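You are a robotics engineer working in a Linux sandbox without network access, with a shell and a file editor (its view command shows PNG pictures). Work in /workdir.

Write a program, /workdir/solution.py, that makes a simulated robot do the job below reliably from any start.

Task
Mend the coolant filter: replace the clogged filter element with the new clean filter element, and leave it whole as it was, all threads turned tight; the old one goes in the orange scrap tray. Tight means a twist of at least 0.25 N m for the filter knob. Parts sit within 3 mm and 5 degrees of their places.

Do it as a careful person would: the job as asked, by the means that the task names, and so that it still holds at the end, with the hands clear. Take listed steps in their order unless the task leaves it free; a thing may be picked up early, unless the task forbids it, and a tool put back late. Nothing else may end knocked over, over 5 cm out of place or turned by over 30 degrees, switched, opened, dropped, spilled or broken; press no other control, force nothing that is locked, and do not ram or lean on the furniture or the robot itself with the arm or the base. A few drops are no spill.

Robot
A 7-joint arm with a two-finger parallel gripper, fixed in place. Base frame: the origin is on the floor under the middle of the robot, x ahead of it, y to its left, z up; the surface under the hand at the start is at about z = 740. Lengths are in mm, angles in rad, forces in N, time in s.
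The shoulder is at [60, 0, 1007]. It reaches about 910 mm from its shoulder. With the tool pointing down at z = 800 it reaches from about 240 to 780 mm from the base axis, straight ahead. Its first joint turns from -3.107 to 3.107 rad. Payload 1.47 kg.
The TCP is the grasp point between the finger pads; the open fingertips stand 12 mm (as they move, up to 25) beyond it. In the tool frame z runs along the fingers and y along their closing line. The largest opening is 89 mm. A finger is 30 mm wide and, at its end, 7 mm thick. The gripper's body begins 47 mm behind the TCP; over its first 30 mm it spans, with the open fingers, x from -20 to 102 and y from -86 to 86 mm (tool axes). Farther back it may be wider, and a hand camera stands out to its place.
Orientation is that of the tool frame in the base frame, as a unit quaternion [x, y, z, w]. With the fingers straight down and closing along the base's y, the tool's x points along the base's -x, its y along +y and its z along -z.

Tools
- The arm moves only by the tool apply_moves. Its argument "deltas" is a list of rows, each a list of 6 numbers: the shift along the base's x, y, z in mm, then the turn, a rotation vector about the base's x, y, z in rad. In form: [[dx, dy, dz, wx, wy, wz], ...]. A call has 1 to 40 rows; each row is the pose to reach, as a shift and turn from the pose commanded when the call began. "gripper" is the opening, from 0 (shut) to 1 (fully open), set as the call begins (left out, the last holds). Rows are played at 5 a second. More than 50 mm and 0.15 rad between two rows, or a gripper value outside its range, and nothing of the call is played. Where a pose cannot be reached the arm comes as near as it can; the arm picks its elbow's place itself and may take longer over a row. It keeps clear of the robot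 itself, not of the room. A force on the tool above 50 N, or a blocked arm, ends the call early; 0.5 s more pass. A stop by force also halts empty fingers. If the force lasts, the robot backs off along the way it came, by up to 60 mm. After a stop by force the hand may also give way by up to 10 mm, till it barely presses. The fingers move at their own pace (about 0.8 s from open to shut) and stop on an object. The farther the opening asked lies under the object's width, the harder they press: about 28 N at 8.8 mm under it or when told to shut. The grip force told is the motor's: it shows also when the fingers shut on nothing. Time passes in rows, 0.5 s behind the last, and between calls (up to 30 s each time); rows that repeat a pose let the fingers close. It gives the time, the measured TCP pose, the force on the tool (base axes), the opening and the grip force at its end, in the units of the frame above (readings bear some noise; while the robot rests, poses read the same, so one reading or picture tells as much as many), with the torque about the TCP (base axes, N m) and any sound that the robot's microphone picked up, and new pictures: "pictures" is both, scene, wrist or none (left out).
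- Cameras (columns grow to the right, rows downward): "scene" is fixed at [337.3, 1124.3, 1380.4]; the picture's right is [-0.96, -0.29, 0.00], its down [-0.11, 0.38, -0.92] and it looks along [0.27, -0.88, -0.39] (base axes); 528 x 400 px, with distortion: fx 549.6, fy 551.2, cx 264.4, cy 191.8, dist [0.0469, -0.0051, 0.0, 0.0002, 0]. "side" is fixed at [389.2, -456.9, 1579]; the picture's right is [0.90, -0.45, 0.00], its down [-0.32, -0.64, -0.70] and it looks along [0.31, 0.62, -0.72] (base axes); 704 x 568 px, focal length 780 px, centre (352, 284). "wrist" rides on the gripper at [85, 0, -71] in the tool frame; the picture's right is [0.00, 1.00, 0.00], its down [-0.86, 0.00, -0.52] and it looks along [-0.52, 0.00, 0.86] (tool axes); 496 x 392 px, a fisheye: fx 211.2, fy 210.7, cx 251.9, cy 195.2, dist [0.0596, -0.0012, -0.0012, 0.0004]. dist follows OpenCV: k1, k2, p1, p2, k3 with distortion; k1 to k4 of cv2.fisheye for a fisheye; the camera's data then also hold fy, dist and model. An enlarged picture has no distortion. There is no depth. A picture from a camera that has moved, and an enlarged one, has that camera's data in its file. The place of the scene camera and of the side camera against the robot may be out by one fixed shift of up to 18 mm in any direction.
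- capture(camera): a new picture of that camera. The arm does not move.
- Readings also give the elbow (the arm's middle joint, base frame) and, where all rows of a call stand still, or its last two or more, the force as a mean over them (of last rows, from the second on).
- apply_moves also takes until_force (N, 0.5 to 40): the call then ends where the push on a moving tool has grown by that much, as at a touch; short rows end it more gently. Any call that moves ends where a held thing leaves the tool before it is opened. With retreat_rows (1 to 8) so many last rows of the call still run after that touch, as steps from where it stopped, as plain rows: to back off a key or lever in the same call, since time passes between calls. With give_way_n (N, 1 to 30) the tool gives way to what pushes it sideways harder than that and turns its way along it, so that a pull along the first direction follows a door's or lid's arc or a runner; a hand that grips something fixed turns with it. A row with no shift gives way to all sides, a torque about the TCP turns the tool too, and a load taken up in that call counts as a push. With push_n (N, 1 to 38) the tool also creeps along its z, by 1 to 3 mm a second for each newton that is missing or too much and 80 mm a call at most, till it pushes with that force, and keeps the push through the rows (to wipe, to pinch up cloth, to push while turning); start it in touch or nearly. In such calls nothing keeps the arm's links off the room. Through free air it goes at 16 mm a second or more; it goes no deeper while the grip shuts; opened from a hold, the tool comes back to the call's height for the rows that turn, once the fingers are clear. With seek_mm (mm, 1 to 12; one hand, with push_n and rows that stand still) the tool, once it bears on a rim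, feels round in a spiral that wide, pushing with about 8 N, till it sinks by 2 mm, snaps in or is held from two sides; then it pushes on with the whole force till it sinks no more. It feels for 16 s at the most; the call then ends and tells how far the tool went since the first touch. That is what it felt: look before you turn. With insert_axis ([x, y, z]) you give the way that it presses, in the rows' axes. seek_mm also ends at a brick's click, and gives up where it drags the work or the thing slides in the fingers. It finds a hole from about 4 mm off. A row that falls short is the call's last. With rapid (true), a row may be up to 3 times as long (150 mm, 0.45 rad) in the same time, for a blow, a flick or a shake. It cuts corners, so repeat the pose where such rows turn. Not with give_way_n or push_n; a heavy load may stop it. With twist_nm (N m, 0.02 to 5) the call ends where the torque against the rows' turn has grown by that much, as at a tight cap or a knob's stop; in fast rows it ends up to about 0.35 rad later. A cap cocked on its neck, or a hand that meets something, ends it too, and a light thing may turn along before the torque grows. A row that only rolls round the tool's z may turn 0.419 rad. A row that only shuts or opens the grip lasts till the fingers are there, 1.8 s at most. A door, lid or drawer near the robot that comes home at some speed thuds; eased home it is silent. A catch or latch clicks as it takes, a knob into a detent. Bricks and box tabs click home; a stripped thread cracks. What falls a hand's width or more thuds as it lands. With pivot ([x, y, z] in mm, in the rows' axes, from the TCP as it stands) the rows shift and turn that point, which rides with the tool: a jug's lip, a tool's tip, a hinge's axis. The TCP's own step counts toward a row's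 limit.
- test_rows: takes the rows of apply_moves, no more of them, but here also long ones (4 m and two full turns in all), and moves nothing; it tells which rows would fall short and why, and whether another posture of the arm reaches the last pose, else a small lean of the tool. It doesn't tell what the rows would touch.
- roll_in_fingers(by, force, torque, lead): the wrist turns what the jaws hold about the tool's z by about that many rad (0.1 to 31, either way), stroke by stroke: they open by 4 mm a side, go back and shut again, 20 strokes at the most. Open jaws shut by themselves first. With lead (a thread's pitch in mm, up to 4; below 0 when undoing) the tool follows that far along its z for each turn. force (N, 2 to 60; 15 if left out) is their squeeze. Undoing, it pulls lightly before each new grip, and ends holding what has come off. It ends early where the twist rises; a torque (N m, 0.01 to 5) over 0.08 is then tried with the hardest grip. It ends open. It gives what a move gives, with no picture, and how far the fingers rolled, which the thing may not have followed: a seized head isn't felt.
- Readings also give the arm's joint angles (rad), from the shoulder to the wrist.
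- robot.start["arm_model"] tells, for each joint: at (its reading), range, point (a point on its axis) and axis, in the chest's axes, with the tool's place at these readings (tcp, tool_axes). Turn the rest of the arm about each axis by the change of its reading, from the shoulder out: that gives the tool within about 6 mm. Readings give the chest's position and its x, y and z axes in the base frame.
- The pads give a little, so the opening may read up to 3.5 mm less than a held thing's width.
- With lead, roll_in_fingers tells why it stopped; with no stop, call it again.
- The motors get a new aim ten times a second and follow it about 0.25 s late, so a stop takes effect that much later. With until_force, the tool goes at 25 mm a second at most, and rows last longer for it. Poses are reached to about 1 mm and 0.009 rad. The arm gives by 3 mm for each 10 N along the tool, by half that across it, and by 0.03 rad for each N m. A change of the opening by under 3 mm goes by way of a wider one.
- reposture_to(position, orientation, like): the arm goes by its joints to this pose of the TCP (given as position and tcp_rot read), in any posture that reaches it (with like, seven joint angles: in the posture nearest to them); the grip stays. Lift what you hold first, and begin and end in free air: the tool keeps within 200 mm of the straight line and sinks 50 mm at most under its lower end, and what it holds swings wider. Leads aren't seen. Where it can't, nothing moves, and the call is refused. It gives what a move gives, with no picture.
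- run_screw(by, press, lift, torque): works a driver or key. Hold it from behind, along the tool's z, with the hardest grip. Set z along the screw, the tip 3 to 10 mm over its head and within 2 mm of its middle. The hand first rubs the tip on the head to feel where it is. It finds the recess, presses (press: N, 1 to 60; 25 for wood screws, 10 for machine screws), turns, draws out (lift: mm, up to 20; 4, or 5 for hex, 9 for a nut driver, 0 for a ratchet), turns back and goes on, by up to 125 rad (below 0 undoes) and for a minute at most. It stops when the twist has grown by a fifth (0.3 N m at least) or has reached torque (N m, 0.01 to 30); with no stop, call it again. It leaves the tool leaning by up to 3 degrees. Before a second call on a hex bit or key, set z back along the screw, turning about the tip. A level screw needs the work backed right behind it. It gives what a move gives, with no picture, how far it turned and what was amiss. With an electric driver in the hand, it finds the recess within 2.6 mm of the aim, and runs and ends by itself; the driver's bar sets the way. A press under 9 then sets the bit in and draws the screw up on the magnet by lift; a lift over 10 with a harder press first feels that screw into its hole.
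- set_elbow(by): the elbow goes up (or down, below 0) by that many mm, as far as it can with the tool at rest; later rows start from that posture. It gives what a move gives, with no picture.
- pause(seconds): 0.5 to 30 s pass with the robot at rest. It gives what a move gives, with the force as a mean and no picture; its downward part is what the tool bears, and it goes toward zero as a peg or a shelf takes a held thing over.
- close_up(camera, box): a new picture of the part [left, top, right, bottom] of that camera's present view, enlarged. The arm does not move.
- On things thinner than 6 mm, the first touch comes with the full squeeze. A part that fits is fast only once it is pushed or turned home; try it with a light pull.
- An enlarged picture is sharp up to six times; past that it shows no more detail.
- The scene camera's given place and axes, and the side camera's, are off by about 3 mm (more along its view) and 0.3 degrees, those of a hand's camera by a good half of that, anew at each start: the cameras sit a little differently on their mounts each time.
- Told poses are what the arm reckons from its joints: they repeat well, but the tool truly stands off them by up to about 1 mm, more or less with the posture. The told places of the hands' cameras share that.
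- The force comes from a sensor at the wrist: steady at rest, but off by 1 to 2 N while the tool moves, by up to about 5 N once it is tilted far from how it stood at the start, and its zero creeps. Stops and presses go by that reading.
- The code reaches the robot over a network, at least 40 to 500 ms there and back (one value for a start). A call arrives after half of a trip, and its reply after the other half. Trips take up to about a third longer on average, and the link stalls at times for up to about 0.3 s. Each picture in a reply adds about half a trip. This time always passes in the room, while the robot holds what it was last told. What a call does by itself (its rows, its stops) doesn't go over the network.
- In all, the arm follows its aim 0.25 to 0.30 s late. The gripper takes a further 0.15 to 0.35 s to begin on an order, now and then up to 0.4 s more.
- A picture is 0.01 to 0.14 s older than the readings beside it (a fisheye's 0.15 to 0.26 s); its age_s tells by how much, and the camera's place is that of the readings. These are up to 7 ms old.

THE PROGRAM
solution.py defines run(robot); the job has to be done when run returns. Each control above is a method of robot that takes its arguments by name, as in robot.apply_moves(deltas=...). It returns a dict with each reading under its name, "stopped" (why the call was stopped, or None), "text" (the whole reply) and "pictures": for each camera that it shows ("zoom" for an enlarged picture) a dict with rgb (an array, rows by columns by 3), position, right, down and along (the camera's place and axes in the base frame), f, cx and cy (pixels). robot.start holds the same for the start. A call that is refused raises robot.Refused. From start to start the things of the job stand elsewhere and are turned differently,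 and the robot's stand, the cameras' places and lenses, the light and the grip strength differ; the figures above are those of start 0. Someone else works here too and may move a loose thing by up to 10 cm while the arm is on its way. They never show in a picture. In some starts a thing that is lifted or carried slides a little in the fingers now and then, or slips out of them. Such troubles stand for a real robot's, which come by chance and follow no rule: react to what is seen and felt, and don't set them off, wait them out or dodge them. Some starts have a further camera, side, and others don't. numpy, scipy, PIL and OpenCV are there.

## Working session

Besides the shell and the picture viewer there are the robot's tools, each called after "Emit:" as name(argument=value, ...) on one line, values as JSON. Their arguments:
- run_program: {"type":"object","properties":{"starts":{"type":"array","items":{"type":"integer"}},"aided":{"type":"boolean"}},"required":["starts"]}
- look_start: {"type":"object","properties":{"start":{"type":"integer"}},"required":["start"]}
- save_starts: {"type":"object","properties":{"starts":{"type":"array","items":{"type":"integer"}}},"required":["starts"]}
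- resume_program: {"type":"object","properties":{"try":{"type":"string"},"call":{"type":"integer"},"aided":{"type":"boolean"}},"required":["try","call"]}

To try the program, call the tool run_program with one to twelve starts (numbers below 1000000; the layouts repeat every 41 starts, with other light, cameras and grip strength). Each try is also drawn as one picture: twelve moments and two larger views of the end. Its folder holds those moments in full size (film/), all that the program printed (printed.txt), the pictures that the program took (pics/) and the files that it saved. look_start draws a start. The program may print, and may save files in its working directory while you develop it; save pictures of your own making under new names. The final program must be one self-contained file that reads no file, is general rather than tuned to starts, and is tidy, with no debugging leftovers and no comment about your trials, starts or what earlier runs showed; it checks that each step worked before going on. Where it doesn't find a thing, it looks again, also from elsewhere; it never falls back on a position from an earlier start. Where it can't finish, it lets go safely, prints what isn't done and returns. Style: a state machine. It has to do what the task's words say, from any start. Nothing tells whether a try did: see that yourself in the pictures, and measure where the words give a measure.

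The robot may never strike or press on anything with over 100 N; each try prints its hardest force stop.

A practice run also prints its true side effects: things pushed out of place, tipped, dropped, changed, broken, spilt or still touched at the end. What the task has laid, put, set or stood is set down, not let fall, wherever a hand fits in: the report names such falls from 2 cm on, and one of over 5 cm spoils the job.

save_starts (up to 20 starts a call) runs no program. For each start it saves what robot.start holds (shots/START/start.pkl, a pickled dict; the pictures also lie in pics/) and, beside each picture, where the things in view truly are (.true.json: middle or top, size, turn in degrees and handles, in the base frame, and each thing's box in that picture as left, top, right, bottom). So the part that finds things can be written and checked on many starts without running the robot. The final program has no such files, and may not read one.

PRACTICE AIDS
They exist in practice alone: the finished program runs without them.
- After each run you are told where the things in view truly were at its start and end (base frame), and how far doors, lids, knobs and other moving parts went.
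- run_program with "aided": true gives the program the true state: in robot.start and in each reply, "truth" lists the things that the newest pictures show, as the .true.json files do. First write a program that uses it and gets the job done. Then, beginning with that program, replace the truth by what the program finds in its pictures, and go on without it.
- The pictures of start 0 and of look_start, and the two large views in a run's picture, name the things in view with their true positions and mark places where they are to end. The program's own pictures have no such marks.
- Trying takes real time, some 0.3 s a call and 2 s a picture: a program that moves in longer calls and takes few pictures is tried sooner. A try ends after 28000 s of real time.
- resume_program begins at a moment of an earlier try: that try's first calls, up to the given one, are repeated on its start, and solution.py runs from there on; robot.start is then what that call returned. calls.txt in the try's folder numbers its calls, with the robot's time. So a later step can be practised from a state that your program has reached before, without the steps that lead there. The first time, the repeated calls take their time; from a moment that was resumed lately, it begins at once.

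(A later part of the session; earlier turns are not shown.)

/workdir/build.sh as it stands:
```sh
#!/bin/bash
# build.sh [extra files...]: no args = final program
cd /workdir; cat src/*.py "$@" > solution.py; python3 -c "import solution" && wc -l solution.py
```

```bash
cd /workdir && ./build.sh dev.py h_any.py
```

```text
1774 solution.py
```

Emit:
run_program(starts=[206,208,209,210,211,213,215,217,219,221,222,224], aided=true)

```text
start 206: the program ran to its end; ended at 760 s after 269 calls; force stops 0; side effects: none; picture: runs/027_start206/film.png
truly, at the start (base frame, mm): clean filter element middle [591.0, 26.0, 775.0], turned 129.0 degrees; filter bowl middle [730.0, 130.0, 817.0], turned -90.0 degrees; filter knob middle [729.0, 130.0, 873.0], turned -90.0 degrees; orange scrap tray top [629.0, 367.0, 744.0], turned -58.0 degrees
truly, at the end (base frame, mm): clean filter element middle [730.0, 131.0, 811.0], turned 142.0 degrees; filter bowl middle [731.0, 130.0, 817.0], turned -93.0 degrees; filter knob middle [731.0, 131.0, 873.0], turned 121.0 degrees; clogged filter element middle [628.0, 368.0, 779.0], turned -78.0 degrees; orange scrap tray top [629.0, 367.0, 744.0], turned -58.0 degrees
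HOOK dropped knob foot [-25.25   1.57  20.18]
Could not unscrew the knob and set it aside: a move was stopped: None
HOOK dropped clogged element foot [0.08 0.39 3.33]
Could not put the clogged element in the scrap tray: the clogged element slipped out of the fingers
HOOK dropped bowl foot [ 0.  0. 13.]
Could not put the bowl back: a move was stopped: None
Done: the element is changed, the old one is in the tray, the knob bears 0.43 N m.
END INSPECT {'REMOVE_KNOB': 1, 'SCRAP_ELEMENT': 1, 'FIT_BOWL': 1}

start 208: the program ran to its end; ended at 941 s after 350 calls; force stops 0; side effects: none; picture: runs/027_start208/film.png
truly, at the start (base frame, mm): clean filter element middle [703.0, 88.0, 775.0], turned 47.0 degrees; filter bowl middle [630.0, 30.0, 817.0], turned -90.0 degrees; filter knob middle [629.0, 30.0, 873.0], turned -90.0 degrees; orange scrap tray top [511.0, 286.0, 744.0], turned -80.0 degrees; scrap tray middle [511.0, 286.0, 757.0], turned -80.0 degrees
truly, at the end (base frame, mm): clean filter element middle [631.0, 30.0, 811.0], turned 100.0 degrees; filter bowl middle [630.0, 30.0, 817.0], turned -102.0 degrees; filter knob middle [631.0, 31.0, 873.0], turned 152.0 degrees; clogged filter element middle [512.0, 288.0, 779.0], turned -65.0 degrees; orange scrap tray top [511.0, 286.0, 744.0], turned -80.0 degrees
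HOOK dropped knob foot [-35.1   -4.48  19.3 ]
Could not unscrew the knob and set it aside: a move was stopped: None
HOOK dropped clogged element foot [  0.07   0.07 -16.29]
Could not put the clogged element in the scrap tray: the clogged element slipped out of the fingers
HOOK dropped knob foot [ -6.07 -34.    21.09]
Could not start the knob on its thread: a move was stopped: None
Done: the element is changed, the old one is in the tray, the knob bears 0.46 N m.
END INSPECT {'REMOVE_KNOB': 1, 'SCRAP_ELEMENT': 1, 'START_KNOB': 1}

start 209: the program ran to its end; ended at 880 s after 356 calls; force stops 0; side effects: none; picture: runs/027_start209/film.png
truly, at the start (base frame, mm): clean filter element middle [750.0, -208.0, 775.0], turned 173.0 degrees; filter bowl middle [730.0, 30.0, 817.0], turned -90.0 degrees; filter knob middle [729.0, 30.0, 873.0], turned -90.0 degrees; orange scrap tray top [595.0, 271.0, 744.0], turned -126.0 degrees
truly, at the end (base frame, mm): clean filter element middle [730.0, 31.0, 811.0], turned 154.0 degrees; filter bowl middle [730.0, 30.0, 817.0], turned -86.0 degrees; filter knob middle [729.0, 30.0, 873.0], turned -101.0 degrees; clogged filter element middle [596.0, 272.0, 779.0], turned -63.0 degrees; orange scrap tray top [595.0, 271.0, 744.0], turned -126.0 degrees
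HOOK dropped clogged element foot [ 0.23  0.21 -1.57]
Could not put the clogged element in the scrap tray: the clogged element slipped out of the fingers
HOOK dropped bowl foot [-6.46 -5.51 13.01]
Could not put the bowl back: a move was stopped: None
HOOK dropped knob foot [-7.46 -0.49 20.64]
Could not start the knob on its thread: a move was stopped: None
Done: the element is changed, the old one is in the tray, the knob bears 0.44 N m.
END INSPECT {'SCRAP_ELEMENT': 1, 'FIT_BOWL': 1, 'START_KNOB': 1}

start 210: the program ran to its end; ended at 802 s after 295 calls; force stops 0; side effects: none; picture: runs/027_start210/film.png
truly, at the start (base frame, mm): clean filter element middle [489.0, 82.0, 775.0], turned -140.0 degrees; filter bowl middle [630.0, 80.0, 817.0], turned -90.0 degrees; filter knob middle [629.0, 80.0, 873.0], turned -90.0 degrees; orange scrap tray top [645.0, 328.0, 744.0], turned -103.0 degrees
truly, at the end (base frame, mm): clean filter element middle [630.0, 80.0, 811.0], turned -148.0 degrees; filter bowl middle [630.0, 81.0, 817.0], turned 47.0 degrees; filter knob middle [630.0, 79.0, 873.0], turned 13.0 degrees; clogged filter element middle [641.0, 330.0, 766.0], turned -150.0 degrees; orange scrap tray top [645.0, 328.0, 744.0], turned -103.0 degrees
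HOOK dropped bowl foot [-36.61  34.18  12.73]
Could not lift off the bowl: a move was stopped: None
HOOK dropped clogged element foot [ 3.2  49.91 12.78]
Could not put the clogged element in the scrap tray: a move was stopped: None
HOOK dropped clean element foot [  0.    0.  -21.6]
Could not fit the clean element: the clean element slipped out of the fingers
Done: the element is changed, the old one is in the tray, the knob bears 0.48 N m.
END INSPECT {'REMOVE_BOWL': 1, 'SCRAP_ELEMENT': 1, 'FIT_ELEMENT': 1}

start 211: the program ran to its end; ended at 1014 s after 363 calls; force stops 0; side effects: none; picture: runs/027_start211/film.png
truly, at the start (base frame, mm): clean filter element middle [692.0, -54.0, 775.0], turned 111.0 degrees; filter bowl middle [630.0, 130.0, 817.0], turned -90.0 degrees; filter knob middle [629.0, 130.0, 873.0], turned -90.0 degrees; orange scrap tray top [586.0, 370.0, 744.0], turned -116.0 degrees
truly, at the end (base frame, mm): clean filter element middle [630.0, 130.0, 811.0], turned 123.0 degrees; filter bowl middle [630.0, 131.0, 817.0], turned -88.0 degrees; filter knob middle [629.0, 131.0, 873.0], turned -121.0 degrees; clogged filter element middle [592.0, 368.0, 779.0], turned -75.0 degrees; orange scrap tray top [586.0, 370.0, 744.0], turned -116.0 degrees
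HOOK dropped bowl foot [-3.99 -7.94 13.08]
Could not lift off the bowl: a move was stopped: None
HOOK dropped bowl foot [  0.     0.   -17.47]
Could not put the bowl back: the bowl slipped out of the fingers
HOOK dropped knob foot [-6.57 -0.48 20.78]
Could not start the knob on its thread: a move was stopped: None
Done: the element is changed, the old one is in the tray, the knob bears 0.42 N m.
END INSPECT {'REMOVE_BOWL': 1, 'FIT_BOWL': 1, 'START_KNOB': 1}

start 213: the program ran to its end; ended at 792 s after 257 calls; force stops 0; side effects: none; picture: runs/027_start213/film.png
truly, at the start (base frame, mm): clean filter element middle [644.0, -111.0, 775.0], turned 95.0 degrees; filter bowl middle [730.0, -20.0, 817.0], turned -90.0 degrees; filter knob middle [729.0, -20.0, 873.0], turned -90.0 degrees; orange scrap tray top [607.0, 224.0, 744.0], turned -85.0 degrees; scrap tray middle [607.0, 224.0, 757.0], turned -85.0 degrees
truly, at the end (base frame, mm): clean filter element middle [730.0, -20.0, 811.0], turned 104.0 degrees; filter bowl middle [730.0, -19.0, 817.0], turned -80.0 degrees; filter knob middle [729.0, -21.0, 873.0], turned -35.0 degrees; clogged filter element middle [608.0, 225.0, 779.0], turned -57.0 degrees; orange scrap tray top [607.0, 224.0, 744.0], turned -85.0 degrees
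HOOK dropped clogged element foot [ 0.21  0.3  -1.66]
Could not put the clogged element in the scrap tray: the clogged element slipped out of the fingers
HOOK dropped clean element foot [  0.    0.  -17.2]
Could not fit the clean element: the clean element slipped out of the fingers
HOOK dropped knob foot [0. 0. 2.]
Done: the element is changed, the old one is in the tray, the knob bears 0.56 N m.
END INSPECT {'SCRAP_ELEMENT': 1, 'FIT_ELEMENT': 1}

start 215: the program ran to its end; ended at 760 s after 291 calls; force stops 0; side effects: none; picture: runs/027_start215/film.png
truly, at the start (base frame, mm): clean filter element middle [583.0, -34.0, 775.0], turned -152.0 degrees; filter bowl middle [630.0, 130.0, 817.0], turned -90.0 degrees; filter knob middle [629.0, 130.0, 873.0], turned -90.0 degrees; orange scrap tray top [487.0, 233.0, 744.0], turned -125.0 degrees
truly, at the end (base frame, mm): clean filter element middle [631.0, 130.0, 811.0], turned -146.0 degrees; filter bowl middle [631.0, 130.0, 817.0], turned -100.0 degrees; filter knob middle [630.0, 129.0, 873.0], turned -22.0 degrees; clogged filter element middle [488.0, 232.0, 779.0], turned -74.0 degrees; orange scrap tray top [487.0, 233.0, 744.0], turned -125.0 degrees; scrap tray middle [487.0, 233.0, 757.0], turned -125.0 degrees
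HOOK dropped clean element foot [0.   0.   1.33]
Could not fit the clean element: the clean element slipped out of the fingers
HOOK dropped bowl foot [ -0.    -0.   -15.32]
Could not put the bowl back: the bowl slipped out of the fingers
HOOK dropped knob foot [-0.01 -0.    4.51]
Done: the element is changed, the old one is in the tray, the knob bears 0.42 N m.
END INSPECT {'FIT_ELEMENT': 1, 'FIT_BOWL': 1}

start 217: the program ran to its end; ended at 3531 s after 1181 calls; force stops 0; side effects: none; picture: runs/027_start217/film.png
truly, at the start (base frame, mm): clean filter element middle [607.0, 30.0, 775.0], turned -4.0 degrees; filter bowl middle [730.0, 30.0, 817.0], turned -90.0 degrees; filter knob middle [729.0, 30.0, 873.0], turned -90.0 degrees; orange scrap tray top [626.0, 197.0, 744.0], turned -122.0 degrees
truly, at the end (base frame, mm): clean filter element middle [607.0, 30.0, 775.0], turned -4.0 degrees; filter bowl middle [730.0, 30.0, 817.0], turned -90.0 degrees; filter knob middle [732.0, 12.0, 875.0], turned -116.0 degrees; orange scrap tray top [626.0, 197.0, 744.0], turned -122.0 degrees; scrap tray middle [626.0, 197.0, 757.0], turned -122.0 degrees
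HOOK dropped knob foot [-20.87  -1.29  21.03]
Could not unscrew the knob and set it aside: a move was stopped: None
Could not unscrew the knob and set it aside: the knob is out of reach
Could not unscrew the knob and set it aside: the knob is out of reach
Could not unscrew the knob and set it aside: the knob is out of reach
Could not unscrew the knob and set it aside: the knob is out of reach
Could not unscrew the knob and set it aside: the knob is out of reach
Could not unscrew the knob and set it aside: the knob is out of reach
Could not unscrew the knob and set it aside: the knob is out of reach
Could not unscrew the knob and set it aside: the knob is nowhere to be seen
Could not unscrew the knob and set it aside: the knob is out of reach
Could not unscrew the knob and set it aside: the knob is nowhere to be seen
Could not unscrew the knob and set it aside: the knob is nowhere to be seen
Not done: unscrew the knob and set it aside; lift off the bowl; put the clogged element in the scrap tray; fit the clean element; put the bowl back; start the knob on its thread; screw the knob down; make sure that the knob is tight; look the work over
END REMOVE_KNOB {'REMOVE_KNOB': 12}

start 219: the program ran to its end; ended at 982 s after 368 calls; force stops 0; side effects: none; picture: runs/027_start219/film.png
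truly, at the start (base frame, mm): clean filter element middle [646.0, -67.0, 775.0], turned -127.0 degrees; filter bowl middle [680.0, 80.0, 817.0], turned -90.0 degrees; filter knob middle [679.0, 80.0, 873.0], turned -90.0 degrees; orange scrap tray top [621.0, 339.0, 744.0], turned -95.0 degrees
truly, at the end (base frame, mm): clean filter element middle [681.0, 79.0, 811.0], turned -108.0 degrees; filter bowl middle [680.0, 81.0, 817.0], turned -79.0 degrees; filter knob middle [681.0, 80.0, 873.0], turned 81.0 degrees; clogged filter element middle [620.0, 344.0, 779.0], turned -69.0 degrees; orange scrap tray top [621.0, 346.0, 744.0], turned -98.0 degrees
HOOK dropped knob foot [-38.01   0.05  20.87]
Could not unscrew the knob and set it aside: a move was stopped: None
HOOK dropped clean element foot [0. 0. 7.]
Could not fit the clean element: a move was stopped: None
HOOK dropped knob foot [0. 0. 2.]
Could not start the knob on its thread: the knob slipped out of the fingers
Done: the element is changed, the old one is in the tray, the knob bears 0.41 N m.
END INSPECT {'REMOVE_KNOB': 1, 'FIT_ELEMENT': 1, 'START_KNOB': 1}

start 221: the program ran to its end; ended at 909 s after 380 calls; force stops 0; side effects: none; picture: runs/027_start221/film.png
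truly, at the start (base frame, mm): clean filter element middle [814.0, -49.0, 775.0], turned -139.0 degrees; filter bowl middle [680.0, -20.0, 817.0], turned -90.0 degrees; filter knob middle [679.0, -20.0, 873.0], turned -90.0 degrees; orange scrap tray top [556.0, 201.0, 744.0], turned -128.0 degrees
truly, at the end (base frame, mm): clean filter element middle [680.0, -20.0, 811.0], turned 97.0 degrees; filter bowl middle [680.0, -20.0, 817.0], turned -94.0 degrees; filter knob middle [681.0, -19.0, 873.0], turned 147.0 degrees; clogged filter element middle [558.0, 205.0, 779.0], turned -58.0 degrees; orange scrap tray top [556.0, 201.0, 744.0], turned -128.0 degrees; scrap tray middle [556.0, 201.0, 757.0], turned -128.0 degrees
HOOK dropped knob foot [ 0.   -0.86  7.28]
Could not unscrew the knob and set it aside: the knob slipped out of the fingers
HOOK dropped bowl foot [ -0.32   0.47 -21.55]
Could not lift off the bowl: the bowl slipped out of the fingers
Could not fit the clean element: the arm fell short of a pose
Could not get clear after a setback: the arm fell short of a pose
HOOK dropped clean element foot [-17.61 -15.06  12.93]
Could not fit the clean element: a move was stopped: None
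Done: the element is changed, the old one is in the tray, the knob bears 0.57 N m.
END INSPECT {'REMOVE_KNOB': 1, 'REMOVE_BOWL': 1, 'FIT_ELEMENT': 3}

start 222: the program ran to its end; ended at 1142 s after 442 calls; force stops 0; side effects: none; picture: runs/027_start222/film.png
truly, at the start (base frame, mm): clean filter element middle [557.0, 164.0, 775.0], turned 71.0 degrees; filter bowl middle [680.0, 80.0, 817.0], turned -90.0 degrees; filter knob middle [679.0, 80.0, 873.0], turned -90.0 degrees; orange scrap tray top [666.0, 289.0, 744.0], turned -91.0 degrees
truly, at the end (base frame, mm): clean filter element middle [681.0, 80.0, 811.0], turned 55.0 degrees; filter bowl middle [680.0, 81.0, 817.0], turned -86.0 degrees; filter knob middle [681.0, 80.0, 873.0], turned 84.0 degrees; clogged filter element middle [669.0, 288.0, 779.0], turned -64.0 degrees; orange scrap tray top [666.0, 289.0, 744.0], turned -91.0 degrees
HOOK dropped bowl foot [-3.7  -8.44 12.98]
Could not lift off the bowl: a move was stopped: None
HOOK dropped bowl foot [-19.96 -14.11  12.98]
Could not put the bowl back: a move was stopped: None
Could not put the bowl back: a move was stopped: stopped in row 17: the held thing left the tool; the commanded pose is now the measured one
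HOOK dropped knob foot [-23.32  -6.8   20.82]
Could not start the knob on its thread: a move was stopped: None
Done: the element is changed, the old one is in the tray, the knob bears 0.45 N m.
END INSPECT {'REMOVE_BOWL': 1, 'FIT_BOWL': 2, 'START_KNOB': 1}

start 224: the program ran to its end; ended at 1277 s after 472 calls; force stops 0; side effects: none; picture: runs/027_start224/film.png
truly, at the start (base frame, mm): clean filter element middle [680.0, -100.0, 775.0], turned 162.0 degrees; filter bowl middle [730.0, 80.0, 817.0], turned -90.0 degrees; filter knob middle [729.0, 80.0, 873.0], turned -90.0 degrees; orange scrap tray top [612.0, 258.0, 744.0], turned -69.0 degrees; scrap tray middle [612.0, 258.0, 757.0], turned -69.0 degrees
truly, at the end (base frame, mm): clean filter element middle [731.0, 80.0, 811.0], turned -170.0 degrees; filter bowl middle [715.0, 75.0, 868.0], turned -106.0 degrees; filter knob middle [602.0, 123.0, 754.0], turned -65.0 degrees; clogged filter element middle [612.0, 260.0, 779.0], turned -80.0 degrees; orange scrap tray top [612.0, 258.0, 744.0], turned -69.0 degrees; scrap tray middle [612.0, 258.0, 757.0], turned -69.0 degrees
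HOOK dropped knob foot [-41.2   -5.77  19.27]
Could not unscrew the knob and set it aside: a move was stopped: None
HOOK dropped clogged element foot [-12.89  20.3   13.08]
Could not put the clogged element in the scrap tray: a move was stopped: None
HOOK dropped bowl foot [-7.37 -4.7  12.99]
Could not put the bowl back: a move was stopped: None
Could not put the bowl back: the bowl is nowhere to be seen
Could not put the bowl back: the bowl is nowhere to be seen
Could not put the bowl back: the bowl is nowhere to be seen
Not done: put the bowl back; start the knob on its thread; screw the knob down; make sure that the knob is tight; look the work over
END FIT_BOWL {'REMOVE_KNOB': 1, 'SCRAP_ELEMENT': 1, 'FIT_BOWL': 4}
```

```bash
cd /workdir; grep -n "HOOK" -A45 runs/027_start217/log.txt | cut -c1-230 | head -70; echo; grep -n "HOOK dropped bowl" -A50 runs/027_start224/log.txt | cut -c1-230
```

```text
55:HOOK dropped knob foot [-20.87  -1.29  21.03]
56-   [51] t=237.7 2 {'gripper': np.float64(0.28)} p=[708.8, 28.9, 920.9] F=[0.0, 0.2, 0.1] M=[-0.02, -0.02, -0.01] w=25.2 g=0.1 q=[-0.3, 0.7, 0.5, 1.2, -0.3, 1.3, -2.7] el=[289.0, -35.0, 1193.0] q7=-2.676
57-Could not unscrew the knob and set it aside: a move was stopped: None
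58-== RECOVER t=237.7 call=51
59-   [52] t=238.9 3  p=[708.8, 28.9, 920.9] F=[0.0, 0.1, 0.0] M=[-0.01, -0.03, 0.0] w=25.2 g=0.0 q=[-0.3, 0.7, 0.5, 1.2, -0.3, 1.3, -2.7] el=[289.0, -35.0, 1193.0] q7=-2.676
60-   [53] t=240.3 2 {'gripper': 0.62} p=[708.8, 28.9, 920.9] F=[0.0, 0.2, 0.0] M=[-0.02, -0.02, 0.0] w=55.1 g=0.0 q=[-0.3, 0.7, 0.5, 1.2, -0.3, 1.3, -2.7] el=[289.0, -35.0, 1193.0] q7=-2.676
61-   [54] t=241.3 2 {'until_force': 15} p=[708.8, 28.9, 920.9] F=[0.0, 0.3, 0.1] M=[-0.05, -0.01, -0.01] w=55.1 g=0.1 q=[-0.3, 0.7, 0.5, 1.2, -0.3, 1.3, -2.7] el=[289.0, -35.0, 1193.0] q7=-2.676
62-== REMOVE_KNOB t=241.3 call=54
63-   [55] t=247.1 26 {'gripper': 1.0} p=[453.6, 35.4, 1146.5] F=[-0.2, 0.4, -0.1] M=[-0.04, -0.05, -0.04] w=88.7 g=0.0 q=[-0.5, -0.8, 0.4, 2.3, 0.4, 1.0, -0.3] el=[-78.0, 93.0, 1254.0] q7=-0.34
64-   [56] t=248.1 2 {'gripper': 1.0} p=[453.6, 36.3, 1146.1] F=[-0.1, 0.3, 0.0] M=[-0.04, -0.03, -0.02] w=88.7 g=0.1 q=[-0.5, -0.8, 0.4, 2.3, 0.4, 1.0, -0.3] el=[-78.0, 92.0, 1254.0] q7=-0.349
65-  TRAY (array([628., 196., 744.]), 60) ([626.0, 197.0, 744.0], -122.0)
66-  FIT [58] knob n=90 p=[817.85  -2.74 759.7 ] ax=[-0.91  0.42  0.02] tilt=89.0 sup=0.42 col=0.84 intool=[108.21  72.39 516.12] lean=-57.7 err=[  85.85  -14.74 -115.3 ] ttilt=90 1.3s
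67-  FIT [58] knob n=424 p=[814.07   3.41 768.98] ax=[ 0.13 -0.62 -0.77] tilt=140.5 sup=0.45 col=0.86 intool=[110.28  65.92 506.52] lean=-154.2 err=[  82.07   -8.59 -106.02] ttilt=90 2.4s
68-  FIT [59] knob n=90 p=[812.99  -2.36 759.1 ] ax=[-0.2  -0.89  0.41] tilt=65.8 sup=0.39 col=0.89 intool=[103.8   71.53 514.15] lean=-4.0 err=[  80.99  -14.36 -115.9 ] ttilt=90 1.5s
69-  FIT [59] knob n=100 p=[727.47  23.63 881.56] ax=[-0.14 -0.11  0.98] tilt=10.1 sup=0.31 col=0.30 intool=[ 96.22  37.64 366.58] lean=22.5 err=[-4.53 11.63  6.56] ttilt=90 1.1s
70-  FIT [59] knob n=424 p=[733.31   9.84 872.01] ax=[ 0.84 -0.53  0.12] tilt=83.0 sup=0.55 col=0.73 intool=[ 95.12  51.92 377.09] lean=112.3 err=[ 1.31 -2.16 -2.99] ttilt=90 2.2s
71-  FIT [60] knob n=90 p=[597.69 227.12 756.88] ax=[ 0.87 -0.5  -0.01] tilt=90.8 sup=0.21 col=-0.06 intool=[ -61.74 -177.67  416.59] lean=122.1 err=[-134.31  215.12 -118.12] ttilt=90 1.0s
72-  FIT [60] knob n=424 p=[625.43 148.07 844.55] ax=[ 0.82 -0.54  0.17] tilt=79.9 sup=0.21 col=0.00 intool=[  0.51 -96.13 351.92] lean=108.3 err=[-106.57  136.07  -30.45] ttilt=90 1.7s
73-  FIT [61] knob n=90 p=[700.22  87.22 757.7 ] ax=[ 0.01 -1.   -0.06] tilt=93.4 sup=0.53 col=0.77 intool=[ 14.39 -28.52 461.8 ] lean=-94.1 err=[ -31.78   75.22 -117.3 ] ttilt=90 1.2s
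74-  FIT [61] knob n=100 p=[727.74  24.54 882.51] ax=[-0.14 -0.07  0.99] tilt=9.1 sup=0.25 col=0.20 intool=[ 96.98  36.76 365.98] lean=22.4 err=[-4.26 12.54  7.51] ttilt=90 0.8s
75-  FIT [61] knob n=424 p=[686.91  80.25 794.34] ax=[-0.83  0.27 -0.5 ] tilt=119.7 sup=0.37 col=0.81 intool=[ 21.35 -22.8  423.24] lean=-90.8 err=[-45.09  68.25 -80.66] ttilt=90 2.1s
76-  FIT [62] knob n=90 p=[698.37 -28.92 759.32] ax=[ 0.05  1.   -0.08] tilt=94.8 sup=0.41 col=0.77 intool=[  3.92  86.9  453.87] lean=150.2 err=[ -33.63  -40.92 -115.68] ttilt=90 1.1s
77-  FIT [62] knob n=424 p=[660.17 -18.48 850.48] ax=[-0.97 -0.05 -0.25] tilt=104.5 sup=0.38 col=0.86 intool=[ 19.25  73.   356.65] lean=-73.4 err=[-71.83 -30.48 -24.52] ttilt=90 2.2s
78-  FIT [63] knob n=90 p=[ 917.84 -120.29  752.22] ax=[0.64 0.62 0.45] tilt=63.1 sup=0.53 col=0.50 intool=[179.78 199.02 568.21] lean=88.0 err=[ 185.84 -132.29 -122.78] ttilt=90 1.3s
79-  FIT [63] knob n=424 p=[926.59 -72.69 757.35] ax=[-0.33  0.51 -0.79] tilt=142.4 sup=0.45 col=0.77 intool=[193.87 152.5  570.6 ] lean=-129.5 err=[ 194.59  -84.69 -117.65] ttilt=90 2.8s
80-  FIT [64] knob n=90 p=[1020.59 -295.87  755.97] ax=[ 0.29 -0.96 -0.05] tilt=92.8 sup=0.55 col=0.79 intool=[254.6  383.71 609.31] lean=135.9 err=[ 288.59 -307.87 -119.03] ttilt=90 1.2s
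81-  FIT [64] knob n=424 p=[1021.53 -307.38  755.48] ax=[-0.36 -0.89  0.28] tilt=73.7 sup=0.60 col=0.72 intool=[254.18 395.26 609.66] lean=-26.8 err=[ 289.53 -319.38 -119.52] ttilt=90 1.9s
82-  FIT [65] knob n=90 p=[286.85 -52.24 752.08] ax=[ 0.17 -0.98  0.08] tilt=85.3 sup=0.39 col=0.65 intool=[-352.6    70.36  247.59] lean=72.5 err=[-445.15  -64.24 -122.92] ttilt=90 1.3s
83-  FIT [65] knob n=424 p=[273.91 -50.89 759.66] ax=[-0.03 -0.97  0.22] tilt=77.1 sup=0.39 col=0.61 intool=[-359.61   67.78  234.51] lean=1.2 err=[-458.09  -62.89 -115.34] ttilt=90 1.7s
84-   [66] t=282.4 10 {'gripper': 1.0} p=[584.7, -160.3, 1055.6] F=[-0.4, 0.4, -0.1] M=[-0.06, -0.06, -0.04] w=88.7 g=0.1 q=[-0.8, -0.2, 0.5, 2.1, 0.1, 0.6, -0.1] el=[79.0, 15.0, 1304.0] q7=-0.108
85-   [67] t=283.4 2 {'gripper': 1.0} p=[584.5, -160.1, 1055.6] F=[-0.3, 0.6, 0.0] M=[-0.07, -0.05, -0.04] w=88.7 g=0.1 q=[-0.8, -0.2, 0.5, 2.1, 0.1, 0.6, -0.1] el=[79.0, 16.0, 1304.0] q7=-0.108
86-  TRAY (array([624., 200., 744.]), 55) ([626.0, 197.0, 744.0], -122.0)
87-  FIT [69] knob n=90 p=[588.57 618.94 755.88] ax=[ 0.99  0.16 -0.05] tilt=93.1 sup=0.29 col=0.55 intool=[-345.34 -746.88  143.52] lean=124.7 err=[-143.43  606.94 -119.12] ttilt=90 0.7s
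88-  FIT [69] knob n=424 p=[554.76 586.55 778.42] ax=[-0.    0.48  0.87] tilt=29.0 sup=0.64 col=0.75 intool=[-353.32 -706.16  112.25] lean=21.8 err=[-177.24  574.55  -96.58] ttilt=90 1.2s
89-  FIT [70] knob n=90 p=[773.59  86.94 751.6 ] ax=[0.64 0.69 0.33] tilt=70.6 sup=0.55 col=0.66 intool=[ -63.87 -291.02  317.37] lean=82.9 err=[  41.59   74.94 -123.4 ] ttilt=90 0.9s
90-  FIT [70] knob n=100 p=[733.53  24.66 869.24] ax=[0.13 0.15 0.98] tilt=11.7 sup=0.28 col=0.66 intool=[ -20.33 -220.12  206.02] lean=36.1 err=[ 1.53 12.66 -5.76] ttilt=90 0.8s
91-  FIT [70] knob n=424 p=[742.09  27.77 845.79] ax=[ 0.93 -0.34 -0.12] tilt=96.7 sup=0.63 col=0.87 intool=[ -26.23 -225.51  229.88] lean=127.9 err=[ 10.09  15.77 -29.21] ttilt=90 1.5s
92-  FIT [71] knob n=90 p=[593.68 234.8  754.37] ax=[ 0.5  -0.81  0.3 ] tilt=72.6 sup=0.16 col=0.22 intool=[-246.5  -380.65  203.97] lean=98.3 err=[-138.32  222.8  -120.63] ttilt=90 0.9s
93-  FIT [71] knob n=424 p=[601.11 132.02 862.22] ax=[ 0.72 -0.46 -0.53] tilt=121.7 sup=0.34 col=0.18 intool=[-159.08 -284.67  130.52] lean=153.9 err=[-130.89  120.02  -12.78] ttilt=90 1.4s
94-  FIT [72] knob n=90 p=[667.86 408.86 873.55] ax=[-0.02  0.05  1.  ] tilt=3.2 sup=0.26 col=0.61 intool=[-167.34 -568.96  113.12] lean=29.3 err=[-64.14 396.86  -1.45] ttilt=90 0.7s
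95-  FIT [72] knob n=424 p=[688.45 586.07 778.65] ax=[-0.    0.49  0.87] tilt=29.1 sup=0.63 col=0.78 intool=[-243.62 -744.33  178.42] lean=21.9 err=[-43.55 574.07 -96.35] ttilt=90 1.3s
96-  FIT [73] knob n=90 p=[663.71 574.53 756.62] ax=[ 0.96  0.26 -0.1 ] tilt=95.9 sup=0.48 col=-0.04 intool=[-272.42 -726.12  186.69] lean=128.2 err=[ -68.29  562.53 -118.38] ttilt=90 0.8s
97-  FIT [73] knob n=424 p=[636.2  438.51 821.79] ax=[ 0.96 -0.27  0.1 ] tilt=84.1 sup=0.44 col=0.00 intool=[-227.42 -588.12  137.34] lean=115.3 err=[-95.8  426.51 -53.21] ttilt=90 1.4s
98-  FIT [74] knob n=90 p=[701.54 -35.23 759.86] ax=[-0.    0.95  0.3 ] tilt=72.3 sup=0.36 col=0.82 intool=[ -88.24 -153.26  292.59] lean=-11.4 err=[ -30.46  -47.23 -115.14] ttilt=90 0.9s
99-  FIT [74] knob n=424 p=[684.98 -59.09 841.66] ax=[-0.99 -0.04 -0.16] tilt=99.0 sup=0.49 col=0.73 intool=[ -53.55 -125.84  217.89] lean=-68.3 err=[-47.02 -71.09 -33.34] ttilt=90 1.4s
100-  FIT [75] knob n=90 p=[779.62  77.97 761.47] ax=[-0.78  0.37  0.51] tilt=59.5 sup=0.34 col=0.79 intool=[ -51.6  -284.2   313.25] lean=-28.1 err=[  47.62   65.97 -113.53] ttilt=90 0.9s

214:HOOK dropped bowl foot [-7.37 -4.7  12.99]
215-   [183] t=556.0 2 {'gripper': np.float64(0.47)} p=[721.9, 76.7, 952.0] F=[0.0, -0.4, 0.4] M=[0.06, 0.01, 0.0] w=42.0 g=0.1 q=[-0.0, 0.8, 0.2, 1.0, -0.2, 1.4, -1.5] el=[301.0, 9.0, 1182.0] q7=-1.494
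216-Could not put the bowl back: a move was stopped: None
217-== RECOVER t=556.0 call=183
218-   [184] t=557.8 3  p=[721.9, 76.8, 952.0] F=[0.1, -0.5, 0.5] M=[0.06, 0.01, 0.0] w=42.0 g=0.1 q=[-0.0, 0.8, 0.2, 1.0, -0.2, 1.4, -1.5] el=[301.0, 9.0, 1182.0] q7=-1.494
219-   [185] t=559.6 2 {'gripper': 0.81} p=[721.9, 76.7, 952.0] F=[0.0, -0.4, 0.4] M=[0.06, 0.0, 0.01] w=72.1 g=0.0 q=[-0.0, 0.8, 0.2, 1.0, -0.2, 1.4, -1.5] el=[301.0, 9.0, 1182.0] q7=-1.494
220-   [186] t=561.0 2 {'until_force': 15} p=[721.9, 76.7, 952.0] F=[0.0, -0.3, 0.3] M=[0.04, -0.01, 0.01] w=72.1 g=0.0 q=[-0.0, 0.8, 0.2, 1.0, -0.2, 1.4, -1.5] el=[301.0, 9.0, 1182.0] q7=-1.494
221-== FIT_BOWL t=561.0 call=186
222-   [187] t=565.5 17 {'gripper': 1.0} p=[453.5, 37.0, 1145.8] F=[-0.2, -0.7, 0.6] M=[0.13, 0.04, 0.05] w=88.9 g=0.0 q=[-0.2, -0.7, 0.2, 2.3, 0.2, 1.0, -0.1] el=[-86.0, 31.0, 1265.0] q7=-0.141
223-   [188] t=566.9 2 {'gripper': 1.0} p=[453.5, 36.9, 1145.5] F=[-0.1, -0.6, 0.2] M=[0.12, 0.03, 0.04] w=88.9 g=0.0 q=[-0.2, -0.7, 0.2, 2.3, 0.2, 1.0, -0.1] el=[-86.0, 31.0, 1265.0] q7=-0.141
224-  TRAY (array([612., 260., 744.]), 110) ([612.0, 258.0, 744.0], -69.0)
225-  FIT [190] bowl n=25 p=[780.78  90.49 763.73] ax=[-0.64  0.77  0.  ] tilt=89.9 sup=0.23 col=0.86 intool=[ 85.17 -23.39 498.12] lean=-58.6 err=[  65.78   15.49 -104.27] ttilt=26 0.8s
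226-  FIT [190] bowl n=206 p=[721.84  70.77 870.63] ax=[-0.58 -0.03  0.82] tilt=35.2 sup=0.83 col=1.00 intool=[ 88.85  -9.08 375.36] lean=-4.0 err=[ 6.84 -4.23  2.63] ttilt=26 1.4s
227-   [191] t=575.1 11 {'gripper': np.float64(0.74)} p=[686.3, 68.9, 952.8] F=[-0.4, -0.4, 0.2] M=[0.08, -0.02, 0.02] w=66.1 g=0.0 q=[-0.2, 0.3, 0.3, 1.8, -0.2, 0.7, 0.2] el=[203.0, -7.0, 1268.0] q7=0.178
228-   [192] t=576.8 2 {'gripper': np.float64(0.74)} p=[686.4, 69.1, 952.8] F=[-0.5, -0.5, 0.2] M=[0.08, -0.03, 0.03] w=66.1 g=0.1 q=[-0.2, 0.3, 0.3, 1.8, -0.2, 0.7, 0.2] el=[203.0, -7.0, 1268.0] q7=0.178
229-  FIT [193] bowl n=1 p=[713.76  74.91 863.97] ax=[-0.58 -0.04  0.81] tilt=35.7 sup=0.28 col=0.90 intool=[-4.32 -4.   92.98] lean=-15.5 err=[-1.24 -0.09 -4.03] ttilt=26 0.4s
230-   [194] t=581.2 11 {'gripper': 1.0} p=[453.3, 37.1, 1146.3] F=[-0.2, -0.7, -0.1] M=[0.13, -0.01, 0.06] w=88.9 g=0.1 q=[-0.2, -0.7, 0.2, 2.3, 0.2, 1.0, -0.2] el=[-85.0, 36.0, 1264.0] q7=-0.157
231-   [195] t=582.6 2 {'gripper': 1.0} p=[453.4, 37.0, 1146.0] F=[-0.3, -0.6, 0.0] M=[0.12, -0.02, 0.05] w=88.9 g=0.0 q=[-0.2, -0.7, 0.2, 2.3, 0.2, 1.0, -0.2] el=[-85.0, 36.0, 1264.0] q7=-0.157
232-  TRAY (array([612., 260., 744.]), 110) ([612.0, 258.0, 744.0], -69.0)
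233-  FIT [197] bowl n=25 p=[780.92  90.18 765.29] ax=[-0.52  0.85  0.03] tilt=88.4 sup=0.22 col=0.85 intool=[ 86.1  -22.49 497.09] lean=-55.3 err=[  65.92   15.18 -102.71] ttilt=26 0.5s
234-  FIT [197] bowl n=206 p=[721.8   70.88 870.52] ax=[-0.58 -0.03  0.81] tilt=35.4 sup=0.82 col=1.00 intool=[ 88.75  -8.73 375.66] lean=-4.2 err=[ 6.8  -4.12  2.52] ttilt=26 1.5s
235-  FIT [198] bowl n=25 p=[764.81  80.24 768.95] ax=[ 1.   -0.    0.02] tilt=88.7 sup=0.32 col=0.85 intool=[ 73.52 -14.04 485.17] lean=119.9 err=[ 49.81   5.24 -99.05] ttilt=26 0.7s
236-  FIT [198] bowl n=25 p=[715.88  73.71 848.23] ax=[-0.2  -0.08  0.98] tilt=12.4 sup=0.33 col=0.99 intool=[ 72.38 -12.05 391.81] lean=19.3 err=[  0.88  -1.29 -19.77] ttilt=26 1.1s
237-  FIT [198] bowl n=206 p=[712.96  76.38 867.81] ax=[-0.36 -0.18  0.91] tilt=24.1 sup=0.68 col=0.99 intool=[ 80.24 -15.   373.68] lean=8.6 err=[-2.04  1.38 -0.19] ttilt=26 1.1s
238-  FIT [199] bowl n=25 p=[630.78 254.62 768.45] ax=[-0.93  0.36 -0.02] tilt=91.2 sup=0.34 col=0.00 intool=[ -27.64 -199.77  424.81] lean=-60.2 err=[-84.22 179.62 -99.55] ttilt=26 0.9s
239-  FIT [199] bowl n=206 p=[618.25 271.45 805.1 ] ax=[-0.19 -0.38  0.91] tilt=24.9 sup=0.38 col=0.00 intool=[ -18.06 -217.71  387.8 ] lean=17.4 err=[-96.75 196.45 -62.9 ] ttilt=26 1.7s
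240-  FIT [200] bowl n=25 p=[572.29 291.64 765.88] ax=[0.93 0.37 0.03] tilt=88.4 sup=0.35 col=0.00 intool=[ -75.99 -241.91  398.62] lean=119.6 err=[-142.71  216.64 -102.12] ttilt=26 0.7s
241-  FIT [200] bowl n=206 p=[578.73 266.76 777.87] ax=[0.95 0.24 0.17] tilt=80.0 sup=0.38 col=0.00 intool=[ -66.19 -216.56  390.5 ] lean=111.1 err=[-136.27  191.76  -90.13] ttilt=26 1.4s
242-  FIT [201] bowl n=25 p=[641.34 233.2  767.32] ax=[-0.37  0.93  0.01] tilt=89.3 sup=0.43 col=0.00 intool=[ -20.87 -177.49  430.2 ] lean=-56.5 err=[ -73.66  158.2  -100.68] ttilt=26 0.8s
243-  FIT [201] bowl n=206 p=[632.49 214.65 793.36] ax=[0.76 0.22 0.61] tilt=52.3 sup=0.41 col=0.00 intool=[ -16.34 -159.84  402.48] lean=83.0 err=[-82.51 139.65 -74.64] ttilt=26 1.5s
244-  FIT [202] bowl n=25 p=[944.34 116.68 773.62] ax=[-1.    0.   -0.02] tilt=91.2 sup=0.38 col=0.38 intool=[231.68 -34.19 575.5 ] lean=-60.0 err=[229.34  41.68 -94.38] ttilt=26 0.7s
245-  FIT [202] bowl n=206 p=[925.85 102.91 785.25] ax=[-0.61  0.    0.79] tilt=37.7 sup=0.28 col=0.88 intool=[220.9  -22.16 555.36] lean=-6.4 err=[210.85  27.91 -82.75] ttilt=26 1.3s
246-  FIT [203] bowl n=25 p=[ 337.47 -531.32  766.09] ax=[-0.98  0.19 -0.  ] tilt=90.1 sup=0.46 col=0.00 intool=[-338.74  556.58  238.07] lean=-58.9 err=[-377.53 -606.32 -101.91] ttilt=26 0.5s
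247-  FIT [203] bowl n=206 p=[ 381.98 -494.12  802.32] ax=[-0.99  0.1   0.09] tilt=84.6 sup=0.36 col=0.00 intool=[-279.22  523.48  231.8 ] lean=-53.3 err=[-333.02 -569.12  -65.68] ttilt=26 1.1s
248-  FIT [204] bowl n=25 p=[865.36 -70.83 767.55] ax=[ 0.45  0.89 -0.  ] tilt=90.1 sup=0.30 col=0.03 intool=[146.94 145.46 531.01] lean=121.4 err=[ 150.36 -145.83 -100.45] ttilt=26 0.6s
249-  FIT [204] bowl n=206 p=[785.3  -33.16 875.88] ax=[-0.24 -0.96  0.14] tilt=82.1 sup=0.48 col=0.10 intool=[137.7  100.59 398.85] lean=-36.1 err=[  70.3  -108.16    7.88] ttilt=26 1.1s
250-   [205] t=610.5 10 {'gripper': 1.0} p=[585.6, -159.6, 1055.4] F=[-0.5, -0.9, -0.2] M=[0.15, -0.07, 0.09] w=88.9 g=0.0 q=[-0.4, -0.1, 0.1, 2.1, 0.0, 0.6, -0.0] el=[74.0, 0.0, 1304.0] q7=-0.017
251-   [206] t=611.9 2 {'gripper': 1.0} p=[585.5, -159.3, 1055.6] F=[-0.5, -0.7, 0.0] M=[0.14, -0.04, 0.08] w=88.9 g=0.0 q=[-0.4, -0.1, 0.1, 2.1, 0.0, 0.6, -0.0] el=[74.0, 0.0, 1304.0] q7=-0.017
252-  TRAY None ([612.0, 258.0, 744.0], -69.0)
253-  FIT [208] bowl n=25 p=[735.27 187.9  763.07] ax=[ 1.   -0.01  0.02] tilt=88.8 sup=0.29 col=0.81 intool=[-115.75 -375.41  271.94] lean=120.1 err=[  20.27  112.9  -104.93] ttilt=26 0.5s
254-  FIT [208] bowl n=206 p=[708.2  101.13 866.86] ax=[-0.21 -0.59  0.78] tilt=38.8 sup=0.43 col=0.88 intool=[ -62.3  -284.47  183.01] lean=28.9 err=[-6.8  26.13 -1.14] ttilt=26 0.9s
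255-  FIT [209] bowl n=25 p=[742.36 145.4  767.63] ax=[-0.39  0.92 -0.  ] tilt=90.2 sup=0.31 col=0.62 intool=[ -97.02 -336.8   278.03] lean=-58.9 err=[  27.36   70.4  -100.37] ttilt=26 0.4s
256-  FIT [209] bowl n=25 p=[723.69  79.56 873.37] ax=[-0.13  0.01  0.99] tilt=7.5 sup=0.18 col=0.69 intool=[ -40.9  -268.33  188.44] lean=24.1 err=[8.69 4.56 5.37] ttilt=26 0.8s
257-  FIT [209] bowl n=206 p=[730.56 101.42 810.89] ax=[-0.06 -0.59  0.8 ] tilt=36.7 sup=0.32 col=0.67 intool=[ -73.22 -291.27  241.9 ] lean=39.4 err=[ 15.56  26.42 -57.11] ttilt=26 0.9s
258-  FIT [210] bowl n=25 p=[590.96 258.12 767.36] ax=[-1.    0.03  0.  ] tilt=89.8 sup=0.51 col=0.00 intool=[-248.88 -400.52  185.8 ] lean=-58.4 err=[-124.04  183.12 -100.64] ttilt=26 0.4s
259-  FIT [210] bowl n=206 p=[620.67 155.77 858.6 ] ax=[0.87 0.24 0.43] tilt=64.8 sup=0.34 col=0.00 intool=[-151.7  -311.22  138.21] lean=92.1 err=[-94.33  80.77  -9.4 ] ttilt=26 0.9s
260-  FIT [211] bowl n=25 p=[860.09 -67.31 766.88] ax=[ 0.14  0.99 -0.01] tilt=90.6 sup=0.35 col=0.04 intool=[  51.65 -167.63  369.58] lean=-62.5 err=[ 145.09 -142.31 -101.12] ttilt=26 0.4s
261-  FIT [211] bowl n=206 p=[796.79 -88.43 890.33] ax=[-0.43  0.05  0.9 ] tilt=25.4 sup=0.30 col=0.37 intool=[  69.42 -128.92  235.86] lean=6.3 err=[  81.79 -163.43   22.33] ttilt=26 1.0s
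262-  FIT [212] bowl n=25 p=[928.   135.65 767.95] ax=[-1.    0.07 -0.01] tilt=90.5 sup=0.32 col=0.40 intool=[  57.24 -381.58  371.61] lean=-59.2 err=[ 213.     60.65 -100.05] ttilt=26 0.7s
263-  FIT [212] bowl n=206 p=[912.33 115.34 794.26] ax=[-0.5  -0.61  0.62] tilt=51.7 sup=0.30 col=0.80 intool=[  63.18 -357.57  344.43] lean=5.6 err=[197.33  40.34 -73.74] ttilt=26 1.0s
264-  FIT [213] bowl n=25 p=[631.76 252.62 768.47] ax=[1.   0.08 0.01] tilt=89.3 sup=0.48 col=0.00 intool=[-213.6  -407.16  205.98] lean=120.6 err=[-83.24 177.62 -99.53] ttilt=26 0.4s
```

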